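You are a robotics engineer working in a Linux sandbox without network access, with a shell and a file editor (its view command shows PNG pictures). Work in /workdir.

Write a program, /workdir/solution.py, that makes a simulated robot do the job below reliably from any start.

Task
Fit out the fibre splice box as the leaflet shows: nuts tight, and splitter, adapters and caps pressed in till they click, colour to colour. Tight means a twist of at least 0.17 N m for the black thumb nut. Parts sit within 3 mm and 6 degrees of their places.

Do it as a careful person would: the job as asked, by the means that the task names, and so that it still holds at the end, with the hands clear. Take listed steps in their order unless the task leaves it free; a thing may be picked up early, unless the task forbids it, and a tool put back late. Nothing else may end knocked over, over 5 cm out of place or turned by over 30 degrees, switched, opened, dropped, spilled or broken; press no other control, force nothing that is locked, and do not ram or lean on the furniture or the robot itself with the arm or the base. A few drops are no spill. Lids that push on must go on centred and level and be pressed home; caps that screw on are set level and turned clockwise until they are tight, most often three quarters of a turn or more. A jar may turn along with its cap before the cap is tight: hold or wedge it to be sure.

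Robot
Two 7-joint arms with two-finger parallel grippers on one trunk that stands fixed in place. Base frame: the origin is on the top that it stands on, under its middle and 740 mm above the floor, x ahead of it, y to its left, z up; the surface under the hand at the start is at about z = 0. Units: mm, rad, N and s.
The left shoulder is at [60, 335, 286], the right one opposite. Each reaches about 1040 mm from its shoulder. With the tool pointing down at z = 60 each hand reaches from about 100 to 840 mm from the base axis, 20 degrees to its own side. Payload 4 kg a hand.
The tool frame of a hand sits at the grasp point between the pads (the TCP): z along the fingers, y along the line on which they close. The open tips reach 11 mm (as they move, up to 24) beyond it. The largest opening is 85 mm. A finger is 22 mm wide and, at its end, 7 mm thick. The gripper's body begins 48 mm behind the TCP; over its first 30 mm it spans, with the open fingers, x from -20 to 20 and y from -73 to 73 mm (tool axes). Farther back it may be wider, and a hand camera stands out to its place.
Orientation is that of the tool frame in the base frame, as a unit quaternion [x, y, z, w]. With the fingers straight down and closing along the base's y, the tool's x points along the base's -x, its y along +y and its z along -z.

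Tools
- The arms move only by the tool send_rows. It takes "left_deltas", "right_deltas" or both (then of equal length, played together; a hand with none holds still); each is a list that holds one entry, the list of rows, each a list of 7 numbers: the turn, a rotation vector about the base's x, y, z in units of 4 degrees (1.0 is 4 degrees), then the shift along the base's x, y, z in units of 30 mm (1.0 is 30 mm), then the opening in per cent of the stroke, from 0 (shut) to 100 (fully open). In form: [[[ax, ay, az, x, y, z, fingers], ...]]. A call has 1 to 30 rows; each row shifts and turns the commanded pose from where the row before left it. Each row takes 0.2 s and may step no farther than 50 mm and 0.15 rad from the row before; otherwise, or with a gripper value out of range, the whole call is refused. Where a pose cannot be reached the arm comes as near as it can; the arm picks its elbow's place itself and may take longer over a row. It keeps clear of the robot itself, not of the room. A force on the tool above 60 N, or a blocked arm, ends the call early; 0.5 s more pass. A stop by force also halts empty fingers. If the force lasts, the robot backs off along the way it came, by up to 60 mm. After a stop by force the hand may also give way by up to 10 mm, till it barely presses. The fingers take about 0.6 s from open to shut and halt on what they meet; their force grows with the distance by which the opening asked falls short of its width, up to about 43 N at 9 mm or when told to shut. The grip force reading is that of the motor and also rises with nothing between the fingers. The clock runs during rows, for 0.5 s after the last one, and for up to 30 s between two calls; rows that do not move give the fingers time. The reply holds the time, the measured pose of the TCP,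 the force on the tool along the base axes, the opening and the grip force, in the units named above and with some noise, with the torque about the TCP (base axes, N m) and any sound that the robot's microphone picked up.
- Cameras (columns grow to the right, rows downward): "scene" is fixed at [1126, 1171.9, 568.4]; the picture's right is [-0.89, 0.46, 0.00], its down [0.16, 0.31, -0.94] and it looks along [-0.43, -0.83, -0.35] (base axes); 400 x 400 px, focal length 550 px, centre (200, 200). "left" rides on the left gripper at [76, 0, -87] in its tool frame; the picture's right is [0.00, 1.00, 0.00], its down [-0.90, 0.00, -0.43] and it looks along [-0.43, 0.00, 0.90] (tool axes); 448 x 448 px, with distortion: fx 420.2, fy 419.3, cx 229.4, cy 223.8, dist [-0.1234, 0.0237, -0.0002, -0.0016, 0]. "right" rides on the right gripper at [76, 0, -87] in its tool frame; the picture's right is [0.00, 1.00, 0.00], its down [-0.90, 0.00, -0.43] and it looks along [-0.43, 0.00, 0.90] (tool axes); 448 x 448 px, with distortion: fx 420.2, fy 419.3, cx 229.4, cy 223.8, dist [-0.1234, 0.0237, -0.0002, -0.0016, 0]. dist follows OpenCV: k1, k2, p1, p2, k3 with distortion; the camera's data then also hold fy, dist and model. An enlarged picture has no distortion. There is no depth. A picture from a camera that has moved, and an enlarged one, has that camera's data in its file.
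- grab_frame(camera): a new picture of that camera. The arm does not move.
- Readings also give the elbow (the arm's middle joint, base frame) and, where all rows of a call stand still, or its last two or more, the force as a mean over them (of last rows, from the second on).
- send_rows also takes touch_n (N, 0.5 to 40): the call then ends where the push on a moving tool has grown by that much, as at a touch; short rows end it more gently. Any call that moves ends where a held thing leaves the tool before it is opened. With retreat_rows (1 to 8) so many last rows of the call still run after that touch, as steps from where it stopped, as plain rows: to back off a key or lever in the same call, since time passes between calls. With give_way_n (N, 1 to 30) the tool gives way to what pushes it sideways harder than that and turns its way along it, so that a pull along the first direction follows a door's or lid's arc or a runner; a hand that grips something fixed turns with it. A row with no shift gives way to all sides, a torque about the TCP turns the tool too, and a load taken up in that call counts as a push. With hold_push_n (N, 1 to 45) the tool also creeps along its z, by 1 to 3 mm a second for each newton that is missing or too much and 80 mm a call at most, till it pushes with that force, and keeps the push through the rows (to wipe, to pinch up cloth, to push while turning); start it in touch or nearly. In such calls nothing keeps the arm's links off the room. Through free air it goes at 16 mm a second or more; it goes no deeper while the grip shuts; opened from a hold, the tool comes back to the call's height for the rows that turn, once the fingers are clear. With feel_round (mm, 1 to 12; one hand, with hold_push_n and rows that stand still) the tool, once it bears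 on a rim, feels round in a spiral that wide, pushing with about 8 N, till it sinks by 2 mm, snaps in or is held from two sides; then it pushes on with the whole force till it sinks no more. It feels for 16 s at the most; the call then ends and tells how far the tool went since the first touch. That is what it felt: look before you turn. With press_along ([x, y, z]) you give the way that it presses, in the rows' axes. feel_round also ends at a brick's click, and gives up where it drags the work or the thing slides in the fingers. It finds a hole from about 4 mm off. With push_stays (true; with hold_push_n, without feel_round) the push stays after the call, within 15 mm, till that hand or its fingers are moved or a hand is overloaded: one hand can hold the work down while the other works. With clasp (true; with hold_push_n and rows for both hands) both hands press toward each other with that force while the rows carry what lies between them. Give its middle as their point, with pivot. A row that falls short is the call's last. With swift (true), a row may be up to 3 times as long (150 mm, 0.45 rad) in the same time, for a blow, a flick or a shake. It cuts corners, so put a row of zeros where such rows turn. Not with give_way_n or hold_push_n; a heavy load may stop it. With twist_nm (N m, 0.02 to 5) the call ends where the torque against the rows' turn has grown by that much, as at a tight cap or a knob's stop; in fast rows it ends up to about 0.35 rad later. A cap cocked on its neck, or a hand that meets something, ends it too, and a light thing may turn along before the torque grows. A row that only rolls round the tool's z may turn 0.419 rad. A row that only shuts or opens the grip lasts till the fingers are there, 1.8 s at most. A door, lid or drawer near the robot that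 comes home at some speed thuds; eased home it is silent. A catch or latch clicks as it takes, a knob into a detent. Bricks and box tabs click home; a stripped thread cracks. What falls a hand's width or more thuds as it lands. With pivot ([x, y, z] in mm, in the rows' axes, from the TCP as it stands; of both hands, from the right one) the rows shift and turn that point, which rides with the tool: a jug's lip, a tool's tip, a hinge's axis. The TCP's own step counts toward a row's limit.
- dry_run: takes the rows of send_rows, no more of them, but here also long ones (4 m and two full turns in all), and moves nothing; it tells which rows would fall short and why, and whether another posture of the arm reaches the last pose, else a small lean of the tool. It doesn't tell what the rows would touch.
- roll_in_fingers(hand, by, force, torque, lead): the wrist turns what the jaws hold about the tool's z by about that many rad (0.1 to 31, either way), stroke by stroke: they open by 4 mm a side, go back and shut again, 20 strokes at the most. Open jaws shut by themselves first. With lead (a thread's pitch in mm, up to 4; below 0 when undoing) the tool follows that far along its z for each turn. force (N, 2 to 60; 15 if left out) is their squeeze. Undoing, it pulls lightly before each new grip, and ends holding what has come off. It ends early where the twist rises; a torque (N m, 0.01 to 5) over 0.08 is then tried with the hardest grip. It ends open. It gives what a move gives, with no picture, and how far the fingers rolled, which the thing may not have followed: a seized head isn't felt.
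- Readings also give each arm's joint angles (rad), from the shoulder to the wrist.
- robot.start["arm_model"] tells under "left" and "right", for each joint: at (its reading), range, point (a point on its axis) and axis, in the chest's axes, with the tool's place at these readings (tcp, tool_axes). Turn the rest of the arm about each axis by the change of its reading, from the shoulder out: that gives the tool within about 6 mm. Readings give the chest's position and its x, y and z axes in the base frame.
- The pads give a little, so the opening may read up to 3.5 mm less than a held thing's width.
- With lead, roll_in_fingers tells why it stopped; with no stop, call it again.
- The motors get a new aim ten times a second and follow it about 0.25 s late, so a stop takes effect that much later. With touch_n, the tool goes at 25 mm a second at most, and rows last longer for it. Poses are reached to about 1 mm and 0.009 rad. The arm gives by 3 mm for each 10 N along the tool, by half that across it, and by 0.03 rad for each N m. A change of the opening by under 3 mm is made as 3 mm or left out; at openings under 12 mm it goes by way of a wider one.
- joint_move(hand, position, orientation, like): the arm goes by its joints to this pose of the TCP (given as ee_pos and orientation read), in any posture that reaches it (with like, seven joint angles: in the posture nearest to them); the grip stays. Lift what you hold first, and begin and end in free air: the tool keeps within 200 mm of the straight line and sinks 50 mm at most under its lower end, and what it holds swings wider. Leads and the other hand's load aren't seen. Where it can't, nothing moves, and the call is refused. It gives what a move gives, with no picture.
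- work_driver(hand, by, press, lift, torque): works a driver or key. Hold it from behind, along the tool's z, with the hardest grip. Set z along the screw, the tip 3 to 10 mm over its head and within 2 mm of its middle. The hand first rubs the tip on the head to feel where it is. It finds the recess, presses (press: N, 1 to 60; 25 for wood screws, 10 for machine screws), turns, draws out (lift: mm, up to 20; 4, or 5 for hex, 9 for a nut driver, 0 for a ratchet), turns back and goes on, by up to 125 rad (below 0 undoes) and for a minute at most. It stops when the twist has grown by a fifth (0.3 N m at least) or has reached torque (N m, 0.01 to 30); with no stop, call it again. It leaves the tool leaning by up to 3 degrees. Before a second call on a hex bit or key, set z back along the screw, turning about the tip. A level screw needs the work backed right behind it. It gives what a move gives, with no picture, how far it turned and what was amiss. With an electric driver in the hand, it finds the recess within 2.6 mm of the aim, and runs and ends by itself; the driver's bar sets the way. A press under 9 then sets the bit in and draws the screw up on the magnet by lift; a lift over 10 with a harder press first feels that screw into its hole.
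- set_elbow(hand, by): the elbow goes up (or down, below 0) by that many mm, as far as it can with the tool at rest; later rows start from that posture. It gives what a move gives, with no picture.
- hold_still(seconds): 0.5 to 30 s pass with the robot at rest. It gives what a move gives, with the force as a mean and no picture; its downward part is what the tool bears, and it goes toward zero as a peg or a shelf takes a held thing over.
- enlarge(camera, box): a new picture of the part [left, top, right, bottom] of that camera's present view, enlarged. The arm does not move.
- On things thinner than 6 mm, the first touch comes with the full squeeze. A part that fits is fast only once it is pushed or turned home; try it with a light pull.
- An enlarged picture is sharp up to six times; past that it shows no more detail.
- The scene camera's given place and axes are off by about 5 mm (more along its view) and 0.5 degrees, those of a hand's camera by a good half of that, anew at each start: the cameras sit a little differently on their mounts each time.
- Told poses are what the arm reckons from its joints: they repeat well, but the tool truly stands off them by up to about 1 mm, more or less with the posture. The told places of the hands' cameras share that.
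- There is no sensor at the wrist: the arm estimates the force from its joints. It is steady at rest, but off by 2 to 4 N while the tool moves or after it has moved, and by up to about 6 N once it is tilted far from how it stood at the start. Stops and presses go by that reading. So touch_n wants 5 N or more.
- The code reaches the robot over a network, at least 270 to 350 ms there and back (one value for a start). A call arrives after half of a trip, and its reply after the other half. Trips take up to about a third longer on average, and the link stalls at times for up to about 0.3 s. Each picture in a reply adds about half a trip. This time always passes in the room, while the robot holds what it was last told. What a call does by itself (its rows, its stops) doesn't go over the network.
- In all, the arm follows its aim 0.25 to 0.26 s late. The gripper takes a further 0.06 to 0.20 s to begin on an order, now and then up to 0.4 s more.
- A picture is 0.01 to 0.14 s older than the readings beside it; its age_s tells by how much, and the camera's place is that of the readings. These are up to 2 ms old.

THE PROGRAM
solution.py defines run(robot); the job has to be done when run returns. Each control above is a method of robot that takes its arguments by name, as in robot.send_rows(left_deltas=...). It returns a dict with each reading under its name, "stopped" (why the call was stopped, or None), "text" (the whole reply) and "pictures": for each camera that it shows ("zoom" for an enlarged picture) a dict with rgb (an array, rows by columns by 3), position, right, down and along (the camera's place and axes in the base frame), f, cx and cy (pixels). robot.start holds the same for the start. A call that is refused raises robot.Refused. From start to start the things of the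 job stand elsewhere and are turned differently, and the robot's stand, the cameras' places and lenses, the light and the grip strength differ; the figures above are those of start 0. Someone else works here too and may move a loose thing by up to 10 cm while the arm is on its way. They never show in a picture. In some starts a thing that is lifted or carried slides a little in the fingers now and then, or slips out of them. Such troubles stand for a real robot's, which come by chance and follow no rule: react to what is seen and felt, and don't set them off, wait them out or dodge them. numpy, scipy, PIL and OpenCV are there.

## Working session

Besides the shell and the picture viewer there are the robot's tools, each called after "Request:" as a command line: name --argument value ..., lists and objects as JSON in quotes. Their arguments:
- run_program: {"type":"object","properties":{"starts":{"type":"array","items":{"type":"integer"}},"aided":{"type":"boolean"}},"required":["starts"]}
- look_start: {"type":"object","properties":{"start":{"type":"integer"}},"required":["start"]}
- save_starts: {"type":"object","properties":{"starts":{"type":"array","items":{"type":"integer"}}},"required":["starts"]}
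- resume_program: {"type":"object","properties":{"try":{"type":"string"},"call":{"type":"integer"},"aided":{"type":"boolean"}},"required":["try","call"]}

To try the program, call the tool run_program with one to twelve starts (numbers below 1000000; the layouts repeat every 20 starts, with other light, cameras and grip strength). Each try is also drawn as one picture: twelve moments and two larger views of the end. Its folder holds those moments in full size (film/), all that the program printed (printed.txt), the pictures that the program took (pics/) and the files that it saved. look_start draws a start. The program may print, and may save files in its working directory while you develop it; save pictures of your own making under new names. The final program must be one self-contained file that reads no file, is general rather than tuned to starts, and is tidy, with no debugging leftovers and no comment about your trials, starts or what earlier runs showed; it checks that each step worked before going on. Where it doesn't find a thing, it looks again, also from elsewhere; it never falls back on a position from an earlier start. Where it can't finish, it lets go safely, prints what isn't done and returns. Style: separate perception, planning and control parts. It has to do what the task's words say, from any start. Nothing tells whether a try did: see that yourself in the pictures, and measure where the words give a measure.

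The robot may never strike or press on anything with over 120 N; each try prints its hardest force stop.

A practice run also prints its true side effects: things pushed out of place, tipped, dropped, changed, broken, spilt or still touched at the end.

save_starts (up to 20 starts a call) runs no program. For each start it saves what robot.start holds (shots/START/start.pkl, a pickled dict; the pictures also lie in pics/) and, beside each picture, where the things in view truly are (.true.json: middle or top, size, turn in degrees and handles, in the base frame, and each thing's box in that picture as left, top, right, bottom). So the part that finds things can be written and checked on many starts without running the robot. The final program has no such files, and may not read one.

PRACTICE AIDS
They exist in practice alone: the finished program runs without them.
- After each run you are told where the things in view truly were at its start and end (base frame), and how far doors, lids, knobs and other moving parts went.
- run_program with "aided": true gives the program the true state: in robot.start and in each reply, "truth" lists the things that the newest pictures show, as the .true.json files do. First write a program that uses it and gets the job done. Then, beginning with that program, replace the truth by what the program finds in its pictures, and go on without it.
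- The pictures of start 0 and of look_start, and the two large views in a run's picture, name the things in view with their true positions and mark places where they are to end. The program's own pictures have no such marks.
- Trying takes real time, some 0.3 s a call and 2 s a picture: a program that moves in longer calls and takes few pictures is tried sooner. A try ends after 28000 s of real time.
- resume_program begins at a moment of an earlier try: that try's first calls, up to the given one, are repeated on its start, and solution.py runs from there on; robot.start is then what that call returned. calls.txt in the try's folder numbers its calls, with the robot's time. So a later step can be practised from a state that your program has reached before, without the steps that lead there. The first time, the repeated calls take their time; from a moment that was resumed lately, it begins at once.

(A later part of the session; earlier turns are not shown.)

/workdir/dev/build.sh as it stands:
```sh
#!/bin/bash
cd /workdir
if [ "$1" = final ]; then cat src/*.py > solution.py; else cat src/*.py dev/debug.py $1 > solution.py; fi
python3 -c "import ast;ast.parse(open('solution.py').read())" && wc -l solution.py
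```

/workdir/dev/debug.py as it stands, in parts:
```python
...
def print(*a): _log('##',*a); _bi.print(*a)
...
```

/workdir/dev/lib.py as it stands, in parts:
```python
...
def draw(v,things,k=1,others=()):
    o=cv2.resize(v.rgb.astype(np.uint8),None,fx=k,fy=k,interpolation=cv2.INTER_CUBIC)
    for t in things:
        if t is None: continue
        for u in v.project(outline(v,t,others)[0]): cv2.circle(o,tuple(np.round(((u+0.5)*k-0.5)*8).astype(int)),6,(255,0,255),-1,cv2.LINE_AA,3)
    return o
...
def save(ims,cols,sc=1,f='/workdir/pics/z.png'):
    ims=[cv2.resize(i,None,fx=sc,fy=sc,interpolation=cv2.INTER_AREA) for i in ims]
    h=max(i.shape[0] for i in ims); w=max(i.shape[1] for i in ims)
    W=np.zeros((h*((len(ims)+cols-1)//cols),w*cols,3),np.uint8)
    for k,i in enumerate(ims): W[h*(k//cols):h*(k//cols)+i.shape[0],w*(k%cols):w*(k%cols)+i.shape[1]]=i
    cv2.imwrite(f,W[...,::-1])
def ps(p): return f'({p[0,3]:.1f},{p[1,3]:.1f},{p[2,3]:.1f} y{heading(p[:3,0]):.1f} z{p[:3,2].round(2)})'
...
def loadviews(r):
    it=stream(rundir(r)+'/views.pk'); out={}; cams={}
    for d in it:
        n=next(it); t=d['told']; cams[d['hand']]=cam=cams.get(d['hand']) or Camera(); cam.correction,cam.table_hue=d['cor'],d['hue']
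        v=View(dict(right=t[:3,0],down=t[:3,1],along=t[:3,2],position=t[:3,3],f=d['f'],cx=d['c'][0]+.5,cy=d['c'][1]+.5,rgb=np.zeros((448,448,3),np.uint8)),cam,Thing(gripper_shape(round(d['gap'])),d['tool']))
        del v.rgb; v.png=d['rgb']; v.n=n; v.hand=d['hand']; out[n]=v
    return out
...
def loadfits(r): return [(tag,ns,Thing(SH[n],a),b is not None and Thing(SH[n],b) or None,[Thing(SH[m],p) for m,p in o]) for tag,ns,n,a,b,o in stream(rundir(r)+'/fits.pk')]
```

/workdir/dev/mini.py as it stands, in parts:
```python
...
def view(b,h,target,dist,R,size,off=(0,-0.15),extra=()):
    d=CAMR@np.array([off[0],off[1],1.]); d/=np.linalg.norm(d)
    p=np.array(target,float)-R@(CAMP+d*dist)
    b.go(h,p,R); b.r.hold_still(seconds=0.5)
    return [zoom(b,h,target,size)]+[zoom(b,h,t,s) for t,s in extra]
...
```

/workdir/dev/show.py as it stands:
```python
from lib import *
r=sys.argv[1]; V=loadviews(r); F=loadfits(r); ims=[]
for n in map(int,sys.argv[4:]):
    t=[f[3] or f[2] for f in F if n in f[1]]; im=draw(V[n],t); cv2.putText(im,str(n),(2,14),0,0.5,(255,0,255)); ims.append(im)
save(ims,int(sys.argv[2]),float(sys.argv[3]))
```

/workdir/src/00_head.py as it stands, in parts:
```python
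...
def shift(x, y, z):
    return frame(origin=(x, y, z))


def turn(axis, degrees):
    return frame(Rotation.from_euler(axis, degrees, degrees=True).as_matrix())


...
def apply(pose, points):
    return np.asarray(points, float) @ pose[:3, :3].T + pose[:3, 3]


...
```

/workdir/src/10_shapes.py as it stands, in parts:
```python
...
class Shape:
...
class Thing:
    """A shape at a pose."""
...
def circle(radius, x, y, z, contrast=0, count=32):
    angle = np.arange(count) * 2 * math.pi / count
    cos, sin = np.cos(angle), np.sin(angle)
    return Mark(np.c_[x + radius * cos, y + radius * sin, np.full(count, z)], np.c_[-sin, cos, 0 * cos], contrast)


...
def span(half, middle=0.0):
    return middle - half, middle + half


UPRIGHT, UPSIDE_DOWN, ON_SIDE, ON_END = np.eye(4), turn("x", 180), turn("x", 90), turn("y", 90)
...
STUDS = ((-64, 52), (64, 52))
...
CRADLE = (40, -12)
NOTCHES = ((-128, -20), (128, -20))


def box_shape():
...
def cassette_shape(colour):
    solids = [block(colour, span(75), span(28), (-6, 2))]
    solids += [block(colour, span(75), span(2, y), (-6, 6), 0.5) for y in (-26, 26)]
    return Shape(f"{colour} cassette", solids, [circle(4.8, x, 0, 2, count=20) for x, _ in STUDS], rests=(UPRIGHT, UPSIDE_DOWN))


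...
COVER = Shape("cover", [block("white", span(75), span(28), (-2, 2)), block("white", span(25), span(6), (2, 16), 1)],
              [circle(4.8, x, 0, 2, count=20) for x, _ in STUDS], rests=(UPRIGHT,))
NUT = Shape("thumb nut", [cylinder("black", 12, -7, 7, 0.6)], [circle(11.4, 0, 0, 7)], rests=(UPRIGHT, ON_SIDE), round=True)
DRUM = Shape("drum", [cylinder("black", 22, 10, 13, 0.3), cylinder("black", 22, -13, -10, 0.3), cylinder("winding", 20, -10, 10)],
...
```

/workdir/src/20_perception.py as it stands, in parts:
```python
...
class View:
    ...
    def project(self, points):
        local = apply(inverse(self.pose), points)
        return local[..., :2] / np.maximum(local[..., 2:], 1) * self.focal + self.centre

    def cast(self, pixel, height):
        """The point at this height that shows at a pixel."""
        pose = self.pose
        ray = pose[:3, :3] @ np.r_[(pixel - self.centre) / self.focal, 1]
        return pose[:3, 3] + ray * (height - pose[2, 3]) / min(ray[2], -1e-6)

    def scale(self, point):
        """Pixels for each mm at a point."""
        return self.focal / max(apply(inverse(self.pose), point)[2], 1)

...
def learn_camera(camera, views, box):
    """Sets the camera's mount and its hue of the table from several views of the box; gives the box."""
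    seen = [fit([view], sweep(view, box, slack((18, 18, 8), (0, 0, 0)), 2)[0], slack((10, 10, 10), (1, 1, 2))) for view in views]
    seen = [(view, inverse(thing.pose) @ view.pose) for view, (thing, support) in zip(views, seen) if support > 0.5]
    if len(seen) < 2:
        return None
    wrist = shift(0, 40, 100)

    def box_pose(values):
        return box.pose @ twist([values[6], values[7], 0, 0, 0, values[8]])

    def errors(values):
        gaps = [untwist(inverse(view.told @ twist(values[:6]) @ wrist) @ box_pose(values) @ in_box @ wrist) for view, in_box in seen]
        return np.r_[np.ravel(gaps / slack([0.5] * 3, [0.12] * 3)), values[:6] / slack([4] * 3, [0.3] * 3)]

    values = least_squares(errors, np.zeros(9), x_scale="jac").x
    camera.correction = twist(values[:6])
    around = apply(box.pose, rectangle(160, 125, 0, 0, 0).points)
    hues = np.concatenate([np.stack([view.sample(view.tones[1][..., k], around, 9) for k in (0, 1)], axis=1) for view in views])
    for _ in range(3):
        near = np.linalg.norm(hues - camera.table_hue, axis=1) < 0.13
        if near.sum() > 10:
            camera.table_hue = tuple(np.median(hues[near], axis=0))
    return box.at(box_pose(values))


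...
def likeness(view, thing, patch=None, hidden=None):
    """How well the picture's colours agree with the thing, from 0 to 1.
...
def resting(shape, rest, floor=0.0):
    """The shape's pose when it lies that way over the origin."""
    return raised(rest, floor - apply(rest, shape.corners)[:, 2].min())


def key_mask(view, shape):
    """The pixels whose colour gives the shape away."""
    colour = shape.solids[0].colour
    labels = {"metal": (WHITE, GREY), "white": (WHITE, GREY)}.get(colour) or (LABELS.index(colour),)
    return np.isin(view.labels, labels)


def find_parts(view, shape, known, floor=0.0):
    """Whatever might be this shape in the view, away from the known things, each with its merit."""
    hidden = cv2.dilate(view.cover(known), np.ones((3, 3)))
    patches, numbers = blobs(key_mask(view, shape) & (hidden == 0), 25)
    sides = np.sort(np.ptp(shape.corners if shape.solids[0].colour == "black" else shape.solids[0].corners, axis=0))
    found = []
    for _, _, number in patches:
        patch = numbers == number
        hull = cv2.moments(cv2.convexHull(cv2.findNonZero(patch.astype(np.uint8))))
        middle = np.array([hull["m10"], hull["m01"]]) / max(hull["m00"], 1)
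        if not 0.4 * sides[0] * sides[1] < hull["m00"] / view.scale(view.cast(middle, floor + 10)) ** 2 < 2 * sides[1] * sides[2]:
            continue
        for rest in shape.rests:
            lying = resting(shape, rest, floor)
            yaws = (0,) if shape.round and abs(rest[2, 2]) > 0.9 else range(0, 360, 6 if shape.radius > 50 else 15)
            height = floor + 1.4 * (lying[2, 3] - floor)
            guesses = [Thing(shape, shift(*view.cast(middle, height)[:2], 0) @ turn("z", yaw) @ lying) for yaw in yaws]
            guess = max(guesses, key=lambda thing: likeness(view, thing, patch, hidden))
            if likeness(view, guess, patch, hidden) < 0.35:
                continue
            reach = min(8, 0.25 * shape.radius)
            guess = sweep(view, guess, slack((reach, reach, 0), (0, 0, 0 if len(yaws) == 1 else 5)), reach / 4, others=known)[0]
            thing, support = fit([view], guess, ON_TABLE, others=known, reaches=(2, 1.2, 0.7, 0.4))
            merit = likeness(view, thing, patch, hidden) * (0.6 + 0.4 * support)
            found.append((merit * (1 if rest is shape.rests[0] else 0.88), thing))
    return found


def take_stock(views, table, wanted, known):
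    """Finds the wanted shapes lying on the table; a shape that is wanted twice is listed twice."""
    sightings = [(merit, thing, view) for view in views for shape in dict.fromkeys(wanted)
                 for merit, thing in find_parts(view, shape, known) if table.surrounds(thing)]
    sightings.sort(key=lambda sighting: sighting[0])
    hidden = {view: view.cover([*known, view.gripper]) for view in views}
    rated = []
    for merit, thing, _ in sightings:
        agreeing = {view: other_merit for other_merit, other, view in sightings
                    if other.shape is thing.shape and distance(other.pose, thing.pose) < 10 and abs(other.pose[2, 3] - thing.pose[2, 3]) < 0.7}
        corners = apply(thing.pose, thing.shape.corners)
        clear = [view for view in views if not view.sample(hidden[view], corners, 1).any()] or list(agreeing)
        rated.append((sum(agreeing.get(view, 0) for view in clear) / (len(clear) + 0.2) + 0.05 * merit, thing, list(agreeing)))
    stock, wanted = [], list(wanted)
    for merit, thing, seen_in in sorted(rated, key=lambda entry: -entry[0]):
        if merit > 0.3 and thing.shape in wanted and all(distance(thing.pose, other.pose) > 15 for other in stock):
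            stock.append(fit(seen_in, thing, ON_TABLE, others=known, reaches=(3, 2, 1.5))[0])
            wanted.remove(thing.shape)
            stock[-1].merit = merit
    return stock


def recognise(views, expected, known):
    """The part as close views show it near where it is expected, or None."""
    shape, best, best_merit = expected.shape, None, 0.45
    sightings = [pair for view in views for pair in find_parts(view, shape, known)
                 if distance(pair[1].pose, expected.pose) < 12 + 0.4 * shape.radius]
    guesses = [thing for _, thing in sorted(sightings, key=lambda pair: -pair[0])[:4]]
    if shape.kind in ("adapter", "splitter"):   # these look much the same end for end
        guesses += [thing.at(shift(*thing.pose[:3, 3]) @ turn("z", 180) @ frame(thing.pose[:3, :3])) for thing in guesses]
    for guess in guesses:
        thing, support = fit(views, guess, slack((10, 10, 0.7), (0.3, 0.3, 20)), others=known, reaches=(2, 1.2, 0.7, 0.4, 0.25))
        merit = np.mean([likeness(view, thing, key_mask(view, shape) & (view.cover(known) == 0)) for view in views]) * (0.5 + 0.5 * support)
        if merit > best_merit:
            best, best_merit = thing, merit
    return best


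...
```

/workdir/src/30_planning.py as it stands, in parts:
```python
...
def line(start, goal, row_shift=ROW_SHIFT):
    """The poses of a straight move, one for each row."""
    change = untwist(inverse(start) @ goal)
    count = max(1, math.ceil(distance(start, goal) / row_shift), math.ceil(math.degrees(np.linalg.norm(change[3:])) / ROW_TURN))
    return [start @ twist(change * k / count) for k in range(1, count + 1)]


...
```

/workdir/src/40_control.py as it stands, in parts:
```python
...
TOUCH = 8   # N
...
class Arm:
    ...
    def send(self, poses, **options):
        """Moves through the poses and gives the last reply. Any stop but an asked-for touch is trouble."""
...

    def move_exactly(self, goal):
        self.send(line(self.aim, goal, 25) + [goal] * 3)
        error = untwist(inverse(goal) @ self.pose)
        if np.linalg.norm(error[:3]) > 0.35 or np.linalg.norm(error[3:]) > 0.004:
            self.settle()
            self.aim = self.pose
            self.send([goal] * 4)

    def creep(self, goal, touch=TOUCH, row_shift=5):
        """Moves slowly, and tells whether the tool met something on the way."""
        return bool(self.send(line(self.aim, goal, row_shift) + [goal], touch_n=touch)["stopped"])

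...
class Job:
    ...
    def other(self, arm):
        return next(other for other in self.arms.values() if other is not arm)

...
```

View /workdir/pics/z.png

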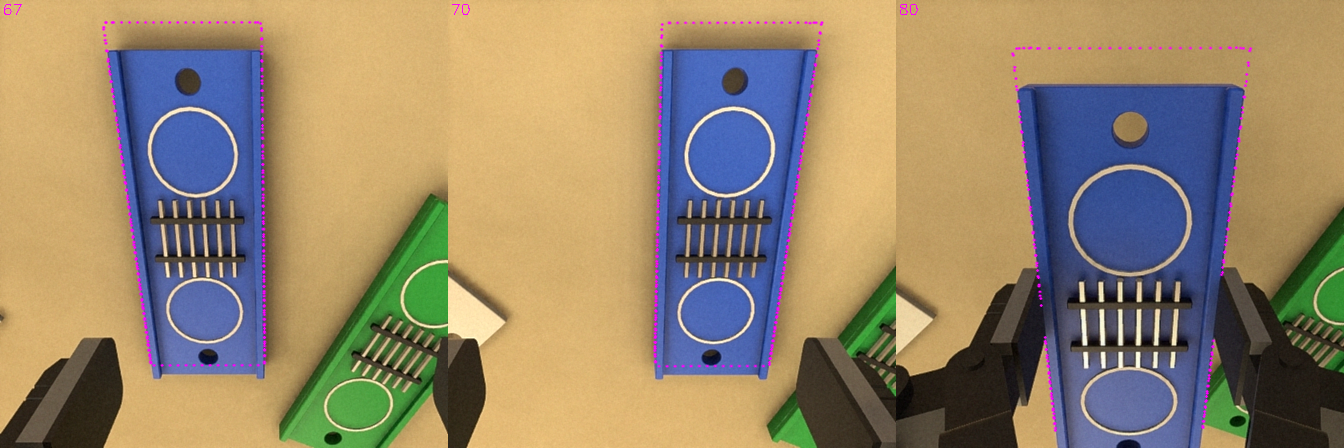

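```bash
cd /workdir; python3 - <<'E'
import re
p='src/20_perception.py'; s=open(p).read()
s=s.replace('''    def cast(self, pixel, height):
        """The point at this height that shows at a pixel."""
        pose = self.pose
        ray = pose[:3, :3] @ np.r_[(pixel - self.centre) / self.focal, 1]
        return pose[:3, 3] + ray * (height - pose[2, 3]) / min(ray[2], -1e-6)
''','''    def cast(self, pixels, height):
        """The points at this height that show at the pixels."""
        pose = self.pose
        rays = (pixels - self.centre) / self.focal @ pose[:3, :2].T + pose[:3, 2]
        return pose[:3, 3] + rays * (height - pose[2, 3]) / np.minimum(rays[..., 2:], -0.05)
''')
old=s[s.index("        patch = numbers == number\n        hull = cv2.moments"):s.index("            guess = max(guesses, key=lambda thing: likeness")]
new='''        patch = numbers == number
        hull = cv2.convexHull(cv2.findNonZero(patch.astype(np.uint8)))[:, 0]
        area = cv2.contourArea(hull) / view.scale(view.cast(hull.mean(axis=0), floor + 10)) ** 2
        if not 0.4 * sides[0] * sides[1] < area < 2 * sides[1] * sides[2]:
            continue
        for rest in shape.rests:
            lying = resting(shape, rest, floor)
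            yaws = (0,) if shape.round and abs(rest[2, 2]) > 0.9 else range(0, 360, 6 if shape.radius > 50 else 15)
            moments = cv2.moments(view.cast(hull, floor + 1.2 * (lying[2, 3] - floor))[:, :2].astype(np.float32))
            x, y = moments["m10"] / moments["m00"], moments["m01"] / moments["m00"]
            guesses = [Thing(shape, shift(x, y, 0) @ turn("z", yaw) @ lying) for yaw in yaws]
'''
s=s.replace(old,new)
s=s.replace("            stock[-1].merit = merit\n","")
open(p,'w').write(s)
E
sed -i 's/or t.merit<0.6 or rest: o.append(f.{t.shape.name} e{e:.1f} m{t.merit:.2f} r{rest}.)/or rest: o.append(f"{t.shape.name} e{e:.1f} r{rest}")/' dev/t2.py
cd dev; cat > /tmp/a.py <<'E'
from lib import *
V=loadviews('012'); F=loadfits('012')
f=[f for f in F if f[0]=='rec'][0]; vs=[V[n] for n in f[1]]
for v in vs: print([(round(m,2),ps(t.pose)) for m,t in find_parts(v,f[2].shape,f[4])])
r=recognise(vs,f[2],f[4]); print(ps(r.pose))
# measure rings
for v in vs:
    g=v.rgb.sum(2)
    for side in(-1,1):
        pts=[]
        for a in np.radians(np.arange(0,360,10)):
            rr=np.arange(12,23,0.05); P=np.c_[side*38+rr*np.cos(a),rr*np.sin(a),2+0*rr]
            val=cv2.remap(g,v.project(apply(r.pose,P)).astype(np.float32)[None],None,cv2.INTER_CUBIC)[0]
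            k=val>(val.max()+np.median(val))/2; pts.append((*P[k].mean(0)[:2],k.sum()*0.05))
        pts=np.array(pts); o=least_squares(lambda x:np.hypot(*(pts[:,:2]-x[:2]).T)-x[2],[side*38,0,18],loss='soft_l1',f_scale=0.1); print(o.x,np.median(pts[:,2]))
save([draw(v,[r],2) for v in vs],2,0.7)
E
cp /tmp/a.py a.py; python3 a.py
```

```text
[(0.72, '(517.1,-301.1,5.6 y111.6 z[ 0. -0.  1.])'), (0.65, '(517.2,-301.1,5.6 y111.6 z[ 0. -0. -1.])'), (0.56, '(505.1,-270.6,5.6 y111.6 z[ 0. -0.  1.])'), (0.54, '(505.2,-270.7,5.5 y111.6 z[-0.  0. -1.])'), (0.5, '(528.5,-329.7,5.7 y111.6 z[0. 0. 1.])'), (0.48, '(528.5,-329.5,5.6 y111.7 z[ 0. -0. -1.])')]
[(0.76, '(517.1,-300.7,5.5 y111.5 z[-0. -0.  1.])'), (0.67, '(515.8,-297.6,5.6 y111.5 z[ 0. -0. -1.])'), (0.56, '(506.5,-273.4,5.6 y111.5 z[-0. -0.  1.])'), (0.57, '(506.2,-273.1,5.6 y111.5 z[-0.  0. -1.])'), (0.55, '(528.0,-327.9,5.6 y111.5 z[-0.  0.  1.])'), (0.54, '(527.6,-327.4,5.6 y111.5 z[ 0. -0. -1.])')]
(517.1,-300.7,5.4 y111.6 z[-0.  0. -1.])
[-40.57  -0.91  17.83] 1.35
[35.57 -0.88 17.82] 1.35
[-40.35   1.    17.84] 1.35
[35.88  1.01 17.84] 1.4000000000000001
```

View /workdir/pics/z.png

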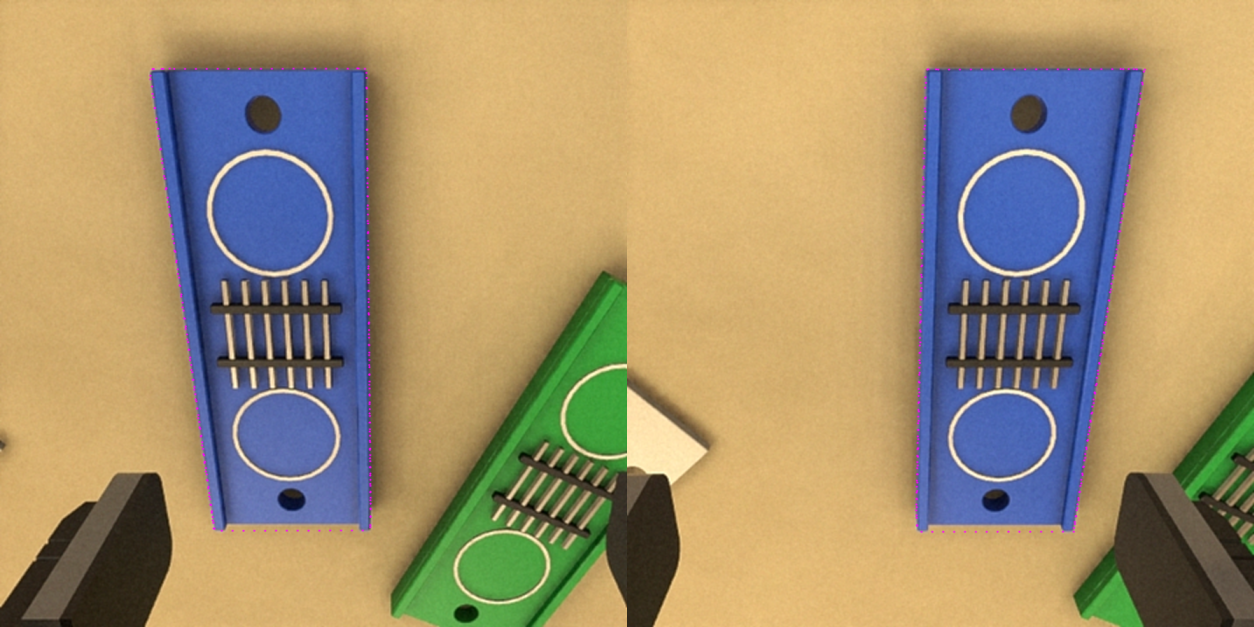

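```bash
cd /workdir; python3 - <<'E'
p='src/20_perception.py'; s=open(p).read()
s=s.replace('''def key_mask(view, shape):''','''def plausibility(thing):
    """One for a part that lies as it usually does, and less for any other."""
    return 1 if thing.shape.rests[0][2, :3] @ thing.pose[2, :3] > 0.7 else 0.88


def key_mask(view, shape):''')
s=s.replace('''            merit = likeness(view, thing, patch, hidden) * (0.6 + 0.4 * support)
            found.append((merit * (1 if rest is shape.rests[0] else 0.88), thing))
''','''            found.append((likeness(view, thing, patch, hidden) * (0.6 + 0.4 * support) * plausibility(thing), thing))
''')
s=s.replace('''for view in views]) * (0.5 + 0.5 * support)
''','''for view in views])
        merit *= (0.5 + 0.5 * support) * plausibility(thing)
''')
open(p,'w').write(s)
E
cd dev; sed -i 's/2+0\*rr/2.3+0*rr/' a.py; python3 a.py | tail -5
```

```text
(517.1,-300.8,5.6 y111.6 z[ 0. -0.  1.])
[-37.79   0.16  17.41] 1.25
[36.58  0.11 17.41] 1.35
[-37.55  -0.09  17.42] 1.3
[36.88 -0.11 17.43] 1.35
```

```bash
cd /workdir; python3 - <<'E'
p='src/10_shapes.py'; s=open(p).read()
s=s.replace('''    return Shape(f"{colour} cassette", solids, [circle(4.8, x, 0, 2, count=20) for x, _ in STUDS], rests=(UPRIGHT, UPSIDE_DOWN))
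''','''    loops = [circle(radius, x, 0, 2, contrast) for x in span(37.25) for radius, contrast in ((18.1, 1), (16.8, -1))]
    return Shape(f"{colour} cassette", solids, HOLES + loops, rests=(UPRIGHT, UPSIDE_DOWN))
''')
s=s.replace('''NOTCHES = ((-128, -20), (128, -20))
''','''NOTCHES = ((-128, -20), (128, -20))
HOLES = [circle(4.8, x, 0, 2, count=20) for x, _ in STUDS]
''')
s=s.replace('''1)],
              [circle(4.8, x, 0, 2, count=20) for x, _ in STUDS], rests=(UPRIGHT,))''','''1)], HOLES, rests=(UPRIGHT,))''')
open(p,'w').write(s)
p='src/40_control.py'; s=open(p).read()
old=s[s.index("    def move_exactly"):s.index("    def creep")]
s=s.replace(old,'''    def move_exactly(self, goal):
        self.send(line(self.aim, goal, 25) + [goal] * 2)

''')
open(p,'w').write(s)
E
dev/build.sh
```

```text
1528 solution.py
```

Request:
run_program --starts '[0]'

```text
start 0: the program ran to its end; ended at 769 s after 265 calls; force stops 0; side effects: none; picture: runs/014_start0/film.png
truly, at the start (base frame, mm): splice box base middle [490.0, -20.0, 35.0], turned 90.0 degrees; cable grommet middle [373.0, 197.0, 13.0], turned 169.0 degrees; cable grommet middle [431.0, 420.0, 13.0], turned 7.0 degrees; slack fibre drum middle [653.0, -170.0, 13.0], turned -154.0 degrees; blue splice cassette middle [517.0, -301.0, 6.0], turned 111.0 degrees; orange splice cassette middle [343.0, -122.0, 6.0], turned 99.0 degrees; green splice cassette middle [626.0, -324.0, 6.0], turned 85.0 degrees; cassette cover middle [360.0, -374.0, 9.0], turned -25.0 degrees; blue bulkhead adapter middle [622.0, 415.0, 12.0], turned 14.0 degrees; blue sealing cap middle [506.0, 360.0, 9.0], turned -39.0 degrees; green bulkhead adapter middle [686.0, 60.0, 12.0], turned 21.0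 degrees; green sealing cap middle [433.0, 307.0, 9.0], turned -123.0 degrees; red bulkhead adapter middle [628.0, 73.0, 12.0], turned -105.0 degrees; red sealing cap middle [630.0, -44.0, 9.0], turned -126.0 degrees; yellow bulkhead adapter middle [336.0, 95.0, 12.0], turned -22.0 degrees; yellow sealing cap middle [600.0, 240.0, 9.0], turned 81.0 degrees
truly, at the end (base frame, mm): splice box base middle [486.0, -15.0, 35.0], turned 89.0 degrees; cable grommet middle [373.0, 197.0, 13.0], turned 169.0 degrees; cable grommet middle [431.0, 420.0, 13.0], turned 7.0 degrees; slack fibre drum middle [496.0, -75.0, 19.0], turned 157.0 degrees; blue splice cassette middle [434.0, -14.0, 26.0], turned 90.0 degrees; orange splice cassette middle [434.0, -14.0, 38.0], turned 89.0 degrees; green splice cassette middle [433.0, -14.0, 50.0], turned 89.0 degrees; cassette cover middle [433.0, -15.0, 65.0], turned 89.0 degrees; blue bulkhead adapter middle [622.0, 415.0, 12.0], turned 14.0 degrees; blue sealing cap middle [506.0, 360.0, 9.0], turned -39.0 degrees; green bulkhead adapter middle [686.0, 60.0, 12.0], turned 21.0 degrees; green sealing cap middle [433.0, 307.0, 9.0], turned -123.0 degrees; red bulkhead adapter middle [628.0, 73.0, 12.0], turned -105.0 degrees; red sealing cap middle [630.0, -44.0, 9.0], turned -126.0 degrees; yellow bulkhead adapter middle [336.0, 95.0, 12.0], turned -22.0 degrees; yellow sealing cap middle [600.0, 240.0, 9.0], turned 81.0 degrees
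blue cassette
left 40.0
orange cassette
left 0.2
green cassette
left -0.5
cover
left -1.1
thumb nut
left 7.3
  roll 4.9
  roll 2.3
  roll 1.9
thumb nut
left 7.0
  roll 6.8
  roll 8.0
  roll 9.1
drum
left 2.4
splitter
left 3.7
  press 15 1.8
  press 30 0.2
  press 45 -1.4
grommet
Traceback (most recent call last):
  File "solution.py", line 1526, in run
    try: _run(_Proxy(robot))
         ~~~~^^^^^^^^^^^^^^^
  File "solution.py", line 1468, in run
    job.put(job.fetch(step), step)
            ~~~~~~~~~^^^^^^
  File "solution.py", line 1420, in fetch
    arm = self.pick_up(step)
  File "solution.py", line 1362, in pick_up
    raise Trouble(f"the fingers met something on their way to the {step.shape.name}")
<run_path>.Trouble: the fingers met something on their way to the grommet
```

```bash
cd /workdir; cat > dev/lg.sh <<'E'
#!/bin/bash
# lg.sh RUN FROM TO : log lines between call numbers
f=$(ls -d /workdir/runs/$1* | head -1)/log.txt
awk -v a=${2:-0} -v b=${3:-99999} '{ if ($1 ~ /^[0-9]+$/) n=$1; if (n>=a && n<=b) print }' $f | sed -e 's/the force on the tool changed by as much as was asked; the commanded pose now lies on the row.s line, as far along as the tool got/TOUCH/' -e "s/'press_along': \[0, 0, -1\]//" -e 's/ (right hand)//; s/ (left hand)//' | cut -c1-${W:-330}
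E
chmod +x dev/lg.sh; dev/lg.sh 014 62 265 | grep -v '^[0-9]* [0-9]*s [lr] [0-9]*  ' 
```

```text
   recognise [67, 70] blue cassette (517.1,-301.1,5.7 y111.6 z[ 0. -0.  1.]) [-0.4 -0.5 -0.2] [0.1 0.1 0. ]
74 138s r 7 {'touch_n': 8} [515.7, -302.9, 21.7] F [0.9, -0.6, -1.1] gap 70.0 0.2
     fit fit_held 79 [-1.8 -0.2  0.3] [ 0.1  0.  -0.8] support 0.48
   held 79 [-0.2 -1.8 -0.3] [0.  0.1 0.8]
     fit measure_box 80 [-0.   1.1  0.1] [-0.  -0.   0.1] support 1.00
82 151s r 15 {'touch_n': 8} [437.3, -22.3, 81.8] F [0.8, -0.6, -2.4] gap 56.0 42.7 stopped in row 6: TOUCH
## left 40.0
## orange cassette
   recognise [89, 92] orange cassette (342.1,-123.0,5.8 y98.8 z[-0.  0.  1.]) [-1.9 -0.4 -0.2] [-0.  -0.  -0.1]
96 173s l 7 {'touch_n': 8} [341.7, -121.4, 21.1] F [0.8, -1.8, 1.3] gap 66.4 0.1
     fit fit_held 101 [-0.1  0.1 -0.1] [0.4 0.  0.1] support 0.74
   held 101 [-0.1  0.1  0.1] [-0.  -0.4 -0.1]
     fit measure_box 102 [-0.6 -1.2  0.1] [-0.   0.  -0.1] support 0.94
104 186s l 12 {'touch_n': 8} [437.3, -18.3, 53.7] F [1.6, -2.4, 7.6] gap 56.0 42.4
## left 0.2
## green cassette
   recognise [111, 114] green cassette (626.3,-324.2,5.7 y85.7 z[ 0. -0.  1.]) [-0.7 -0.8 -0.3] [ 0.1  0.  -0. ]
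118 208s r 7 {'touch_n': 8} [625.8, -325.0, 22.1] F [1.8, -3.3, -1.8] gap 70.0 0.1
     fit fit_held 123 [ 0.1 -0.5 -0. ] [-0.1 -0.1  0. ] support 0.74
   held 123 [-0.5  0.1  0.1] [-0.1 -0.1 -0. ]
     fit measure_box 124 [0.8 1.  0.1] [-0.   0.   0.2] support 1.00
126 220s r 9 {'touch_n': 8} [437.1, -20.9, 66.0] F [0.4, -0.4, 3.3] gap 56.0 42.9
## left -0.5
## cover
   recognise [131, 134] cover (359.4,-373.8,1.6 y155.1 z[-0.  0.  1.]) [-0.9  0.4 -0.4] [-0.  0. -0.]
138 237s r 8 {'touch_n': 8} [358.6, -374.8, 29.3] F [-1.1, -1.7, 1.0] gap 26.4 0.0
     fit fit_held 143 [ 1.6 -0.3 -0.1] [-0.2 -0.2  0.2] support 0.89
   held 143 [-0.3  1.6  0.2] [-0.2 -0.2 -0.2]
     fit measure_box 144 [-0.   0.  -0.1] [ 0. -0.  0.] support 0.96
146 250s r 6 {'touch_n': 8} [437.2, -20.6, 84.7] F [1.8, -1.3, 0.2] gap 12.0 43.0
## left -1.1
## thumb nut
   recognise [151, 154] thumb nut (343.8,149.5,6.8 y2.9 z[0. 0. 1.]) [ 0.2  0.4 -0.1] [-0.   0.  -5.9]
158 264s r 7 {'touch_n': 8} [343.2, 149.1, 26.1] F [-0.6, -1.8, -1.1] gap 37.6 0.0
     fit fit_held 163 [-0.2  0.7  0.1] [-0.   0.2 -0.1] support 0.86
   held 163 [ 0.2 -0.8 -0.1] [ 0.1 -0.2  0.1]
     fit measure_box 164 [-0.6  0.1  0. ] [-0. -0. -0.] support 0.79
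166 276s r 5 {'touch_n': 8} [436.4, -84.7, 93.5] F [1.4, -2.6, -0.7] gap 23.6 43.3 stopped in row 4: TOUCH
## left 7.3
167 339s r roll_in_fingers {'by': 31, 'force': 30, 'torque': 0.22, 'lead': 1.25} [436.9, -84.5, 91.1] F [0.8, -2.7, -2.3] gap 35.6 0.1 fingers rolled: 16.232 strokes: 6
##   roll 4.9
168 412s r roll_in_fingers {'by': 31, 'force': 30, 'torque': 0.22, 'lead': 1.25} [436.6, -84.2, 88.5] F [-1.8, -1.1, -2.1] gap 35.6 0.0 fingers rolled: 15.708 strokes: 6
##   roll 2.3
169 451s r roll_in_fingers {'by': 31, 'force': 30, 'torque': 0.22, 'lead': 1.25} [437.4, -84.3, 88.1] F [0.2, -1.9, -0.6] gap 35.2 0.0 fingers rolled: 5.725 strokes: 4 stopped: the twist at the wrist rose to the torque asked for
##   roll 1.9
## thumb nut
   recognise [175, 178] thumb nut (535.5,272.3,6.9 y-3.8 z[-0.  0.  1.]) [-0.5 -0.  -0. ] [-0.  -0.  -3.5]
182 472s l 7 {'touch_n': 8} [534.1, 273.9, 25.2] F [1.4, -1.9, -1.8] gap 38.4 0.1
     fit fit_held 187 [ 0.1 -0.6 -0.5] [-0.  -0.1  0.1] support 0.96
   held 187 [0.5 0.3 0.5] [ 0.   0.1 -0.1]
     fit measure_box 188 [-0.6 -1.5 -0.2] [ 0.   0.  -0.2] support 0.88
190 482s l 5 {'touch_n': 8} [434.5, 44.7, 92.7] F [4.6, -1.3, 1.6] gap 23.2 43.1 stopped in row 4: TOUCH
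## left 7.0
191 546s l roll_in_fingers {'by': 31, 'force': 30, 'torque': 0.22, 'lead': 1.25} [435.9, 43.4, 92.5] F [0.7, -1.7, 0.4] gap 35.6 0.1 fingers rolled: 16.057 strokes: 6
##   roll 6.8
192 618s l roll_in_fingers {'by': 31, 'force': 30, 'torque': 0.22, 'lead': 1.25} [436.7, 43.1, 93.7] F [1.4, -1.5, 0.8] gap 35.2 0.0 fingers rolled: 15.708 strokes: 6
##   roll 8.0
193 658s l roll_in_fingers {'by': 31, 'force': 30, 'torque': 0.22, 'lead': 1.25} [436.4, 43.5, 94.8] F [1.3, -0.8, 0.2] gap 35.2 0.1 fingers rolled: 5.62 strokes: 4 stopped: the twist at the wrist rose to the torque asked for
##   roll 9.1
## drum
   recognise [199, 202] drum (652.6,-169.6,12.8 y3.3 z[-0.  0.  1.]) [-1.1 -0.4 -0.2] [-0.1 -0.1 -2.1]
206 678s r 8 {'touch_n': 8} [651.5, -169.7, 24.4] F [-0.3, -2.3, 0.7] gap 58.4 0.0
     fit fit_held 211 [-0.8  1.1 -0.1] [-0.1  0.3  0.3] support 0.86
   held 211 [-0.5 -1.3  0.1] [-0.  -0.3 -0.3]
     fit measure_box 212 [-0.5  1.4 -0.3] [-0.  -0.   0.2] support 0.97
214 690s r 8 {'touch_n': 8} [500.2, -80.0, 30.8] F [-0.6, -0.5, -2.1] gap 42.4 42.8 stopped in row 8: TOUCH
## left 2.4
## splitter
   recognise [219, 222] splitter (448.7,-185.6,6.6 y-168.4 z[-0.2   0.98 -0.  ]) [-0.  -0.1 -0.3] [   0.1   -0.  -178.5]
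226 706s r 8 {'touch_n': 8} [448.6, -185.8, 26.8] F [-0.8, 0.0, -2.0] gap 29.6 0.0
     fit fit_held 230 [ 0.3 -0.2 -0.1] [-0.1  0.4  0.3] support 0.74
   held 230 [0.2 0.3 0.1] [-0.  -0.4 -0.3]
     fit fit_held 235 [-0.8  0.1  0.3] [-0.  -1.2 -0.4] support 0.84
   held 235 [-0.8 -0.3 -0.1] [ 0.   1.2 -0.6]
     fit hand_over 236 [-0.3 -0.7  0.6] [-1.   0.9  0.3] support 0.70
238 726s l 8 {'touch_n': 8} [487.5, -229.3, 124.5] F [1.2, -0.6, 1.2] gap 69.6 0.0
     fit fit_held 246 [-0.5  0.5 -0.3] [-0.1 -0.4 -0.1] support 0.64
   held 246 [-0.5 -0.5  0.3] [-0.1  0.4  0.1]
     fit measure_box 247 [ 0.1 -0.7 -0.1] [ 0.   0.  -0.1] support 0.95
249 746s l 5 {'touch_n': 8} [500.1, 19.5, 35.8] F [1.2, 0.0, 2.6] gap 60.0 42.9 stopped in row 5: TOUCH
## left 3.7
250 748s l 6 {'hold_push_n': 15, } [500.2, 19.7, 33.9] F [-1.5, 2.6, 12.8] gap 60.0 42.7 heard: snap
##   press 15 1.8
251 750s l 6 {'hold_push_n': 30, } [500.7, 19.5, 32.3] F [-6.0, 4.8, 28.6] gap 60.0 42.3
##   press 30 0.2
252 752s l 6 {'hold_push_n': 45, } [501.4, 19.3, 30.7] F [-10.4, 6.5, 46.9] gap 60.0 42.9
##   press 45 -1.4
## grommet
   recognise [258, 261] grommet (372.4,196.8,13.0 y-11.0 z[ 0. -0.  1.]) [-0.5  0.2  0.1] [  0.1  -0.1 179.9]
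265 769s l 8 {'touch_n': 8} [371.6, 196.2, 25.5] F [1.2, 1.4, 0.7] gap 38.4 0.0 stopped in row 8: TOUCH
Traceback (most recent call last):
  File "solution.py", line 1526, in run
    try: _run(_Proxy(robot))
         ~~~~^^^^^^^^^^^^^^^
  File "solution.py", line 1468, in run
    job.put(job.fetch(step), step)
            ~~~~~~~~~^^^^^^
  File "solution.py", line 1420, in fetch
    arm = self.pick_up(step)
  File "solution.py", line 1362, in pick_up
    raise Trouble(f"the fingers met something on their way to the {step.shape.name}")
<run_path>.Trouble: the fingers met something on their way to the grommet

real 754 cpu 52
```

View /workdir/runs/014_start0/film.png

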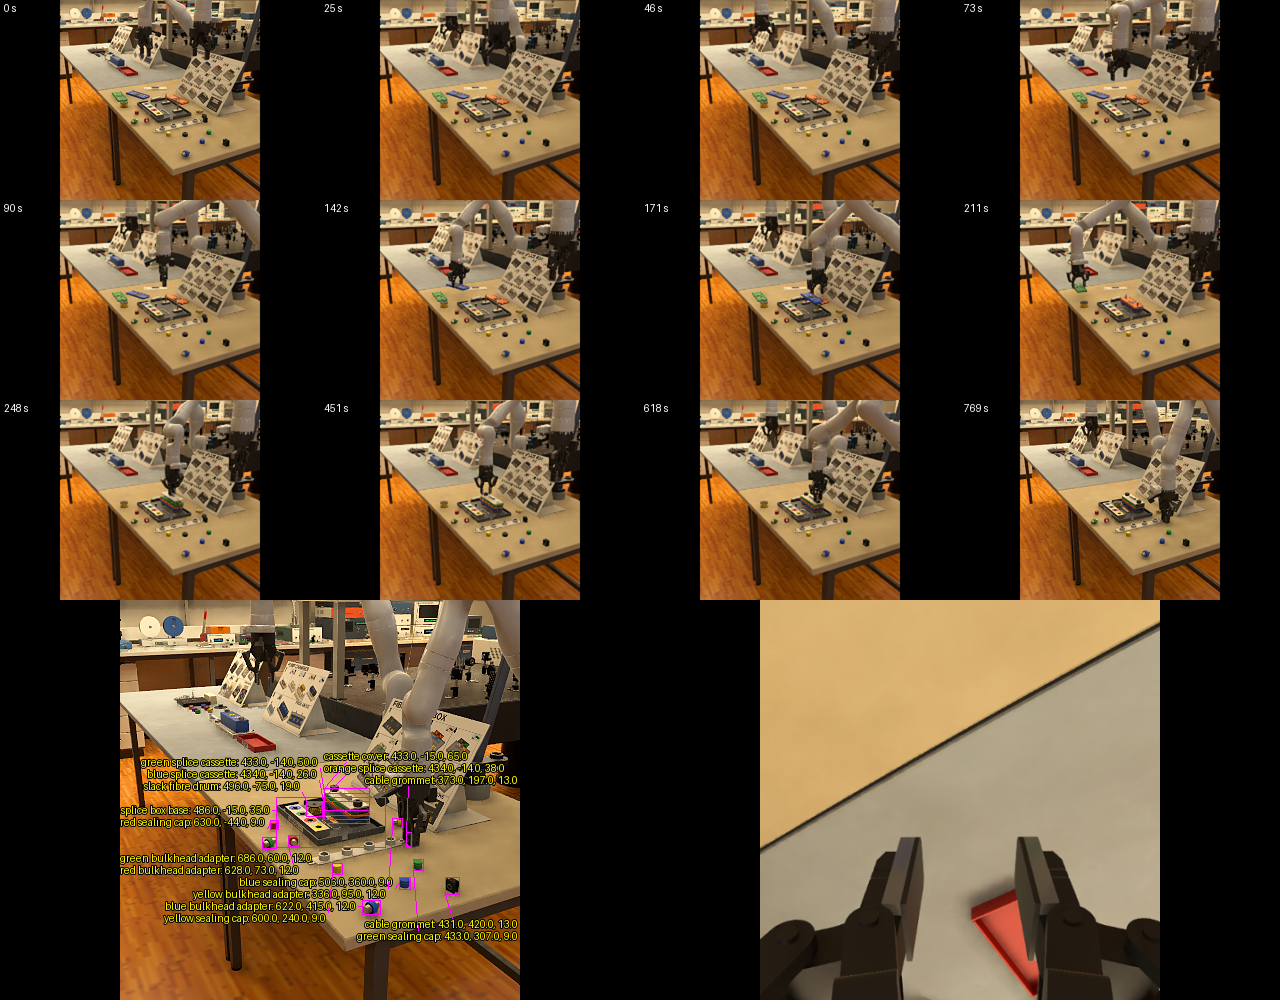

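```bash
cd /workdir; dev/lg.sh 014 76 85; dev/lg.sh 014 253 265 | grep -v '^ *File\|^    [a-z~ ]'; cd dev; python3 show.py 014 4 0.75 79 80 188 212 236 247 258 261
```

```text
76 142s r 3  [515.6, -303.0, 76.9] F [2.0, -3.1, -1.7] gap 56.0 43.2
78 146s r 10  [434.8, -23.5, 125.0] F [0.3, -2.2, -1.3] gap 56.0 42.5
     fit fit_held 79 [-1.8 -0.2  0.3] [ 0.1  0.  -0.8] support 0.48
   held 79 [-0.2 -1.8 -0.3] [0.  0.1 0.8]
     fit measure_box 80 [-0.   1.1  0.1] [-0.  -0.   0.1] support 1.00
81 149s r 4  [436.7, -22.7, 94.8] F [0.2, -1.5, -0.7] gap 56.0 42.8
82 151s r 15 {'touch_n': 8} [437.3, -22.3, 81.8] F [0.8, -0.6, -2.4] gap 56.0 42.7 stopped in row 6: TOUCH
## left 40.0
83 152s r 1  [435.9, -22.9, 81.9] F [0.3, -1.7, -0.1] gap 64.0 0.1
84 153s r 3  [436.1, -22.7, 142.5] F [-1.5, -2.0, -0.5] gap 64.0 0.1
## orange cassette
253 753s l 1  [501.4, 19.5, 30.7] F [-9.6, 8.2, 42.1] gap 60.0 43.3
254 754s l 1  [501.2, 19.5, 30.6] F [1.1, -1.0, 0.7] gap 68.0 0.1
255 756s l 3  [499.9, 20.7, 67.6] F [0.6, -0.4, 0.0] gap 68.0 0.0
## grommet
257 759s l 7  [365.1, 162.5, 102.1] F [1.1, -0.9, -0.6] gap 84.8 0.0
260 761s l 4  [377.9, 231.3, 101.8] F [1.5, -1.6, 0.2] gap 84.8 0.0
   recognise [258, 261] grommet (372.4,196.8,13.0 y-11.0 z[ 0. -0.  1.]) [-0.5  0.2  0.1] [  0.1  -0.1 179.9]
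263 765s l 4  [370.8, 196.7, 66.6] F [0.5, -0.7, 1.6] gap 38.4 0.1
264 767s l 3  [370.6, 196.7, 47.2] F [1.2, -0.4, 1.5] gap 38.4 0.0
265 769s l 8 {'touch_n': 8} [371.6, 196.2, 25.5] F [1.2, 1.4, 0.7] gap 38.4 0.0 stopped in row 8: TOUCH
Traceback (most recent call last):
<run_path>.Trouble: the fingers met something on their way to the grommet

real 754 cpu 52
```

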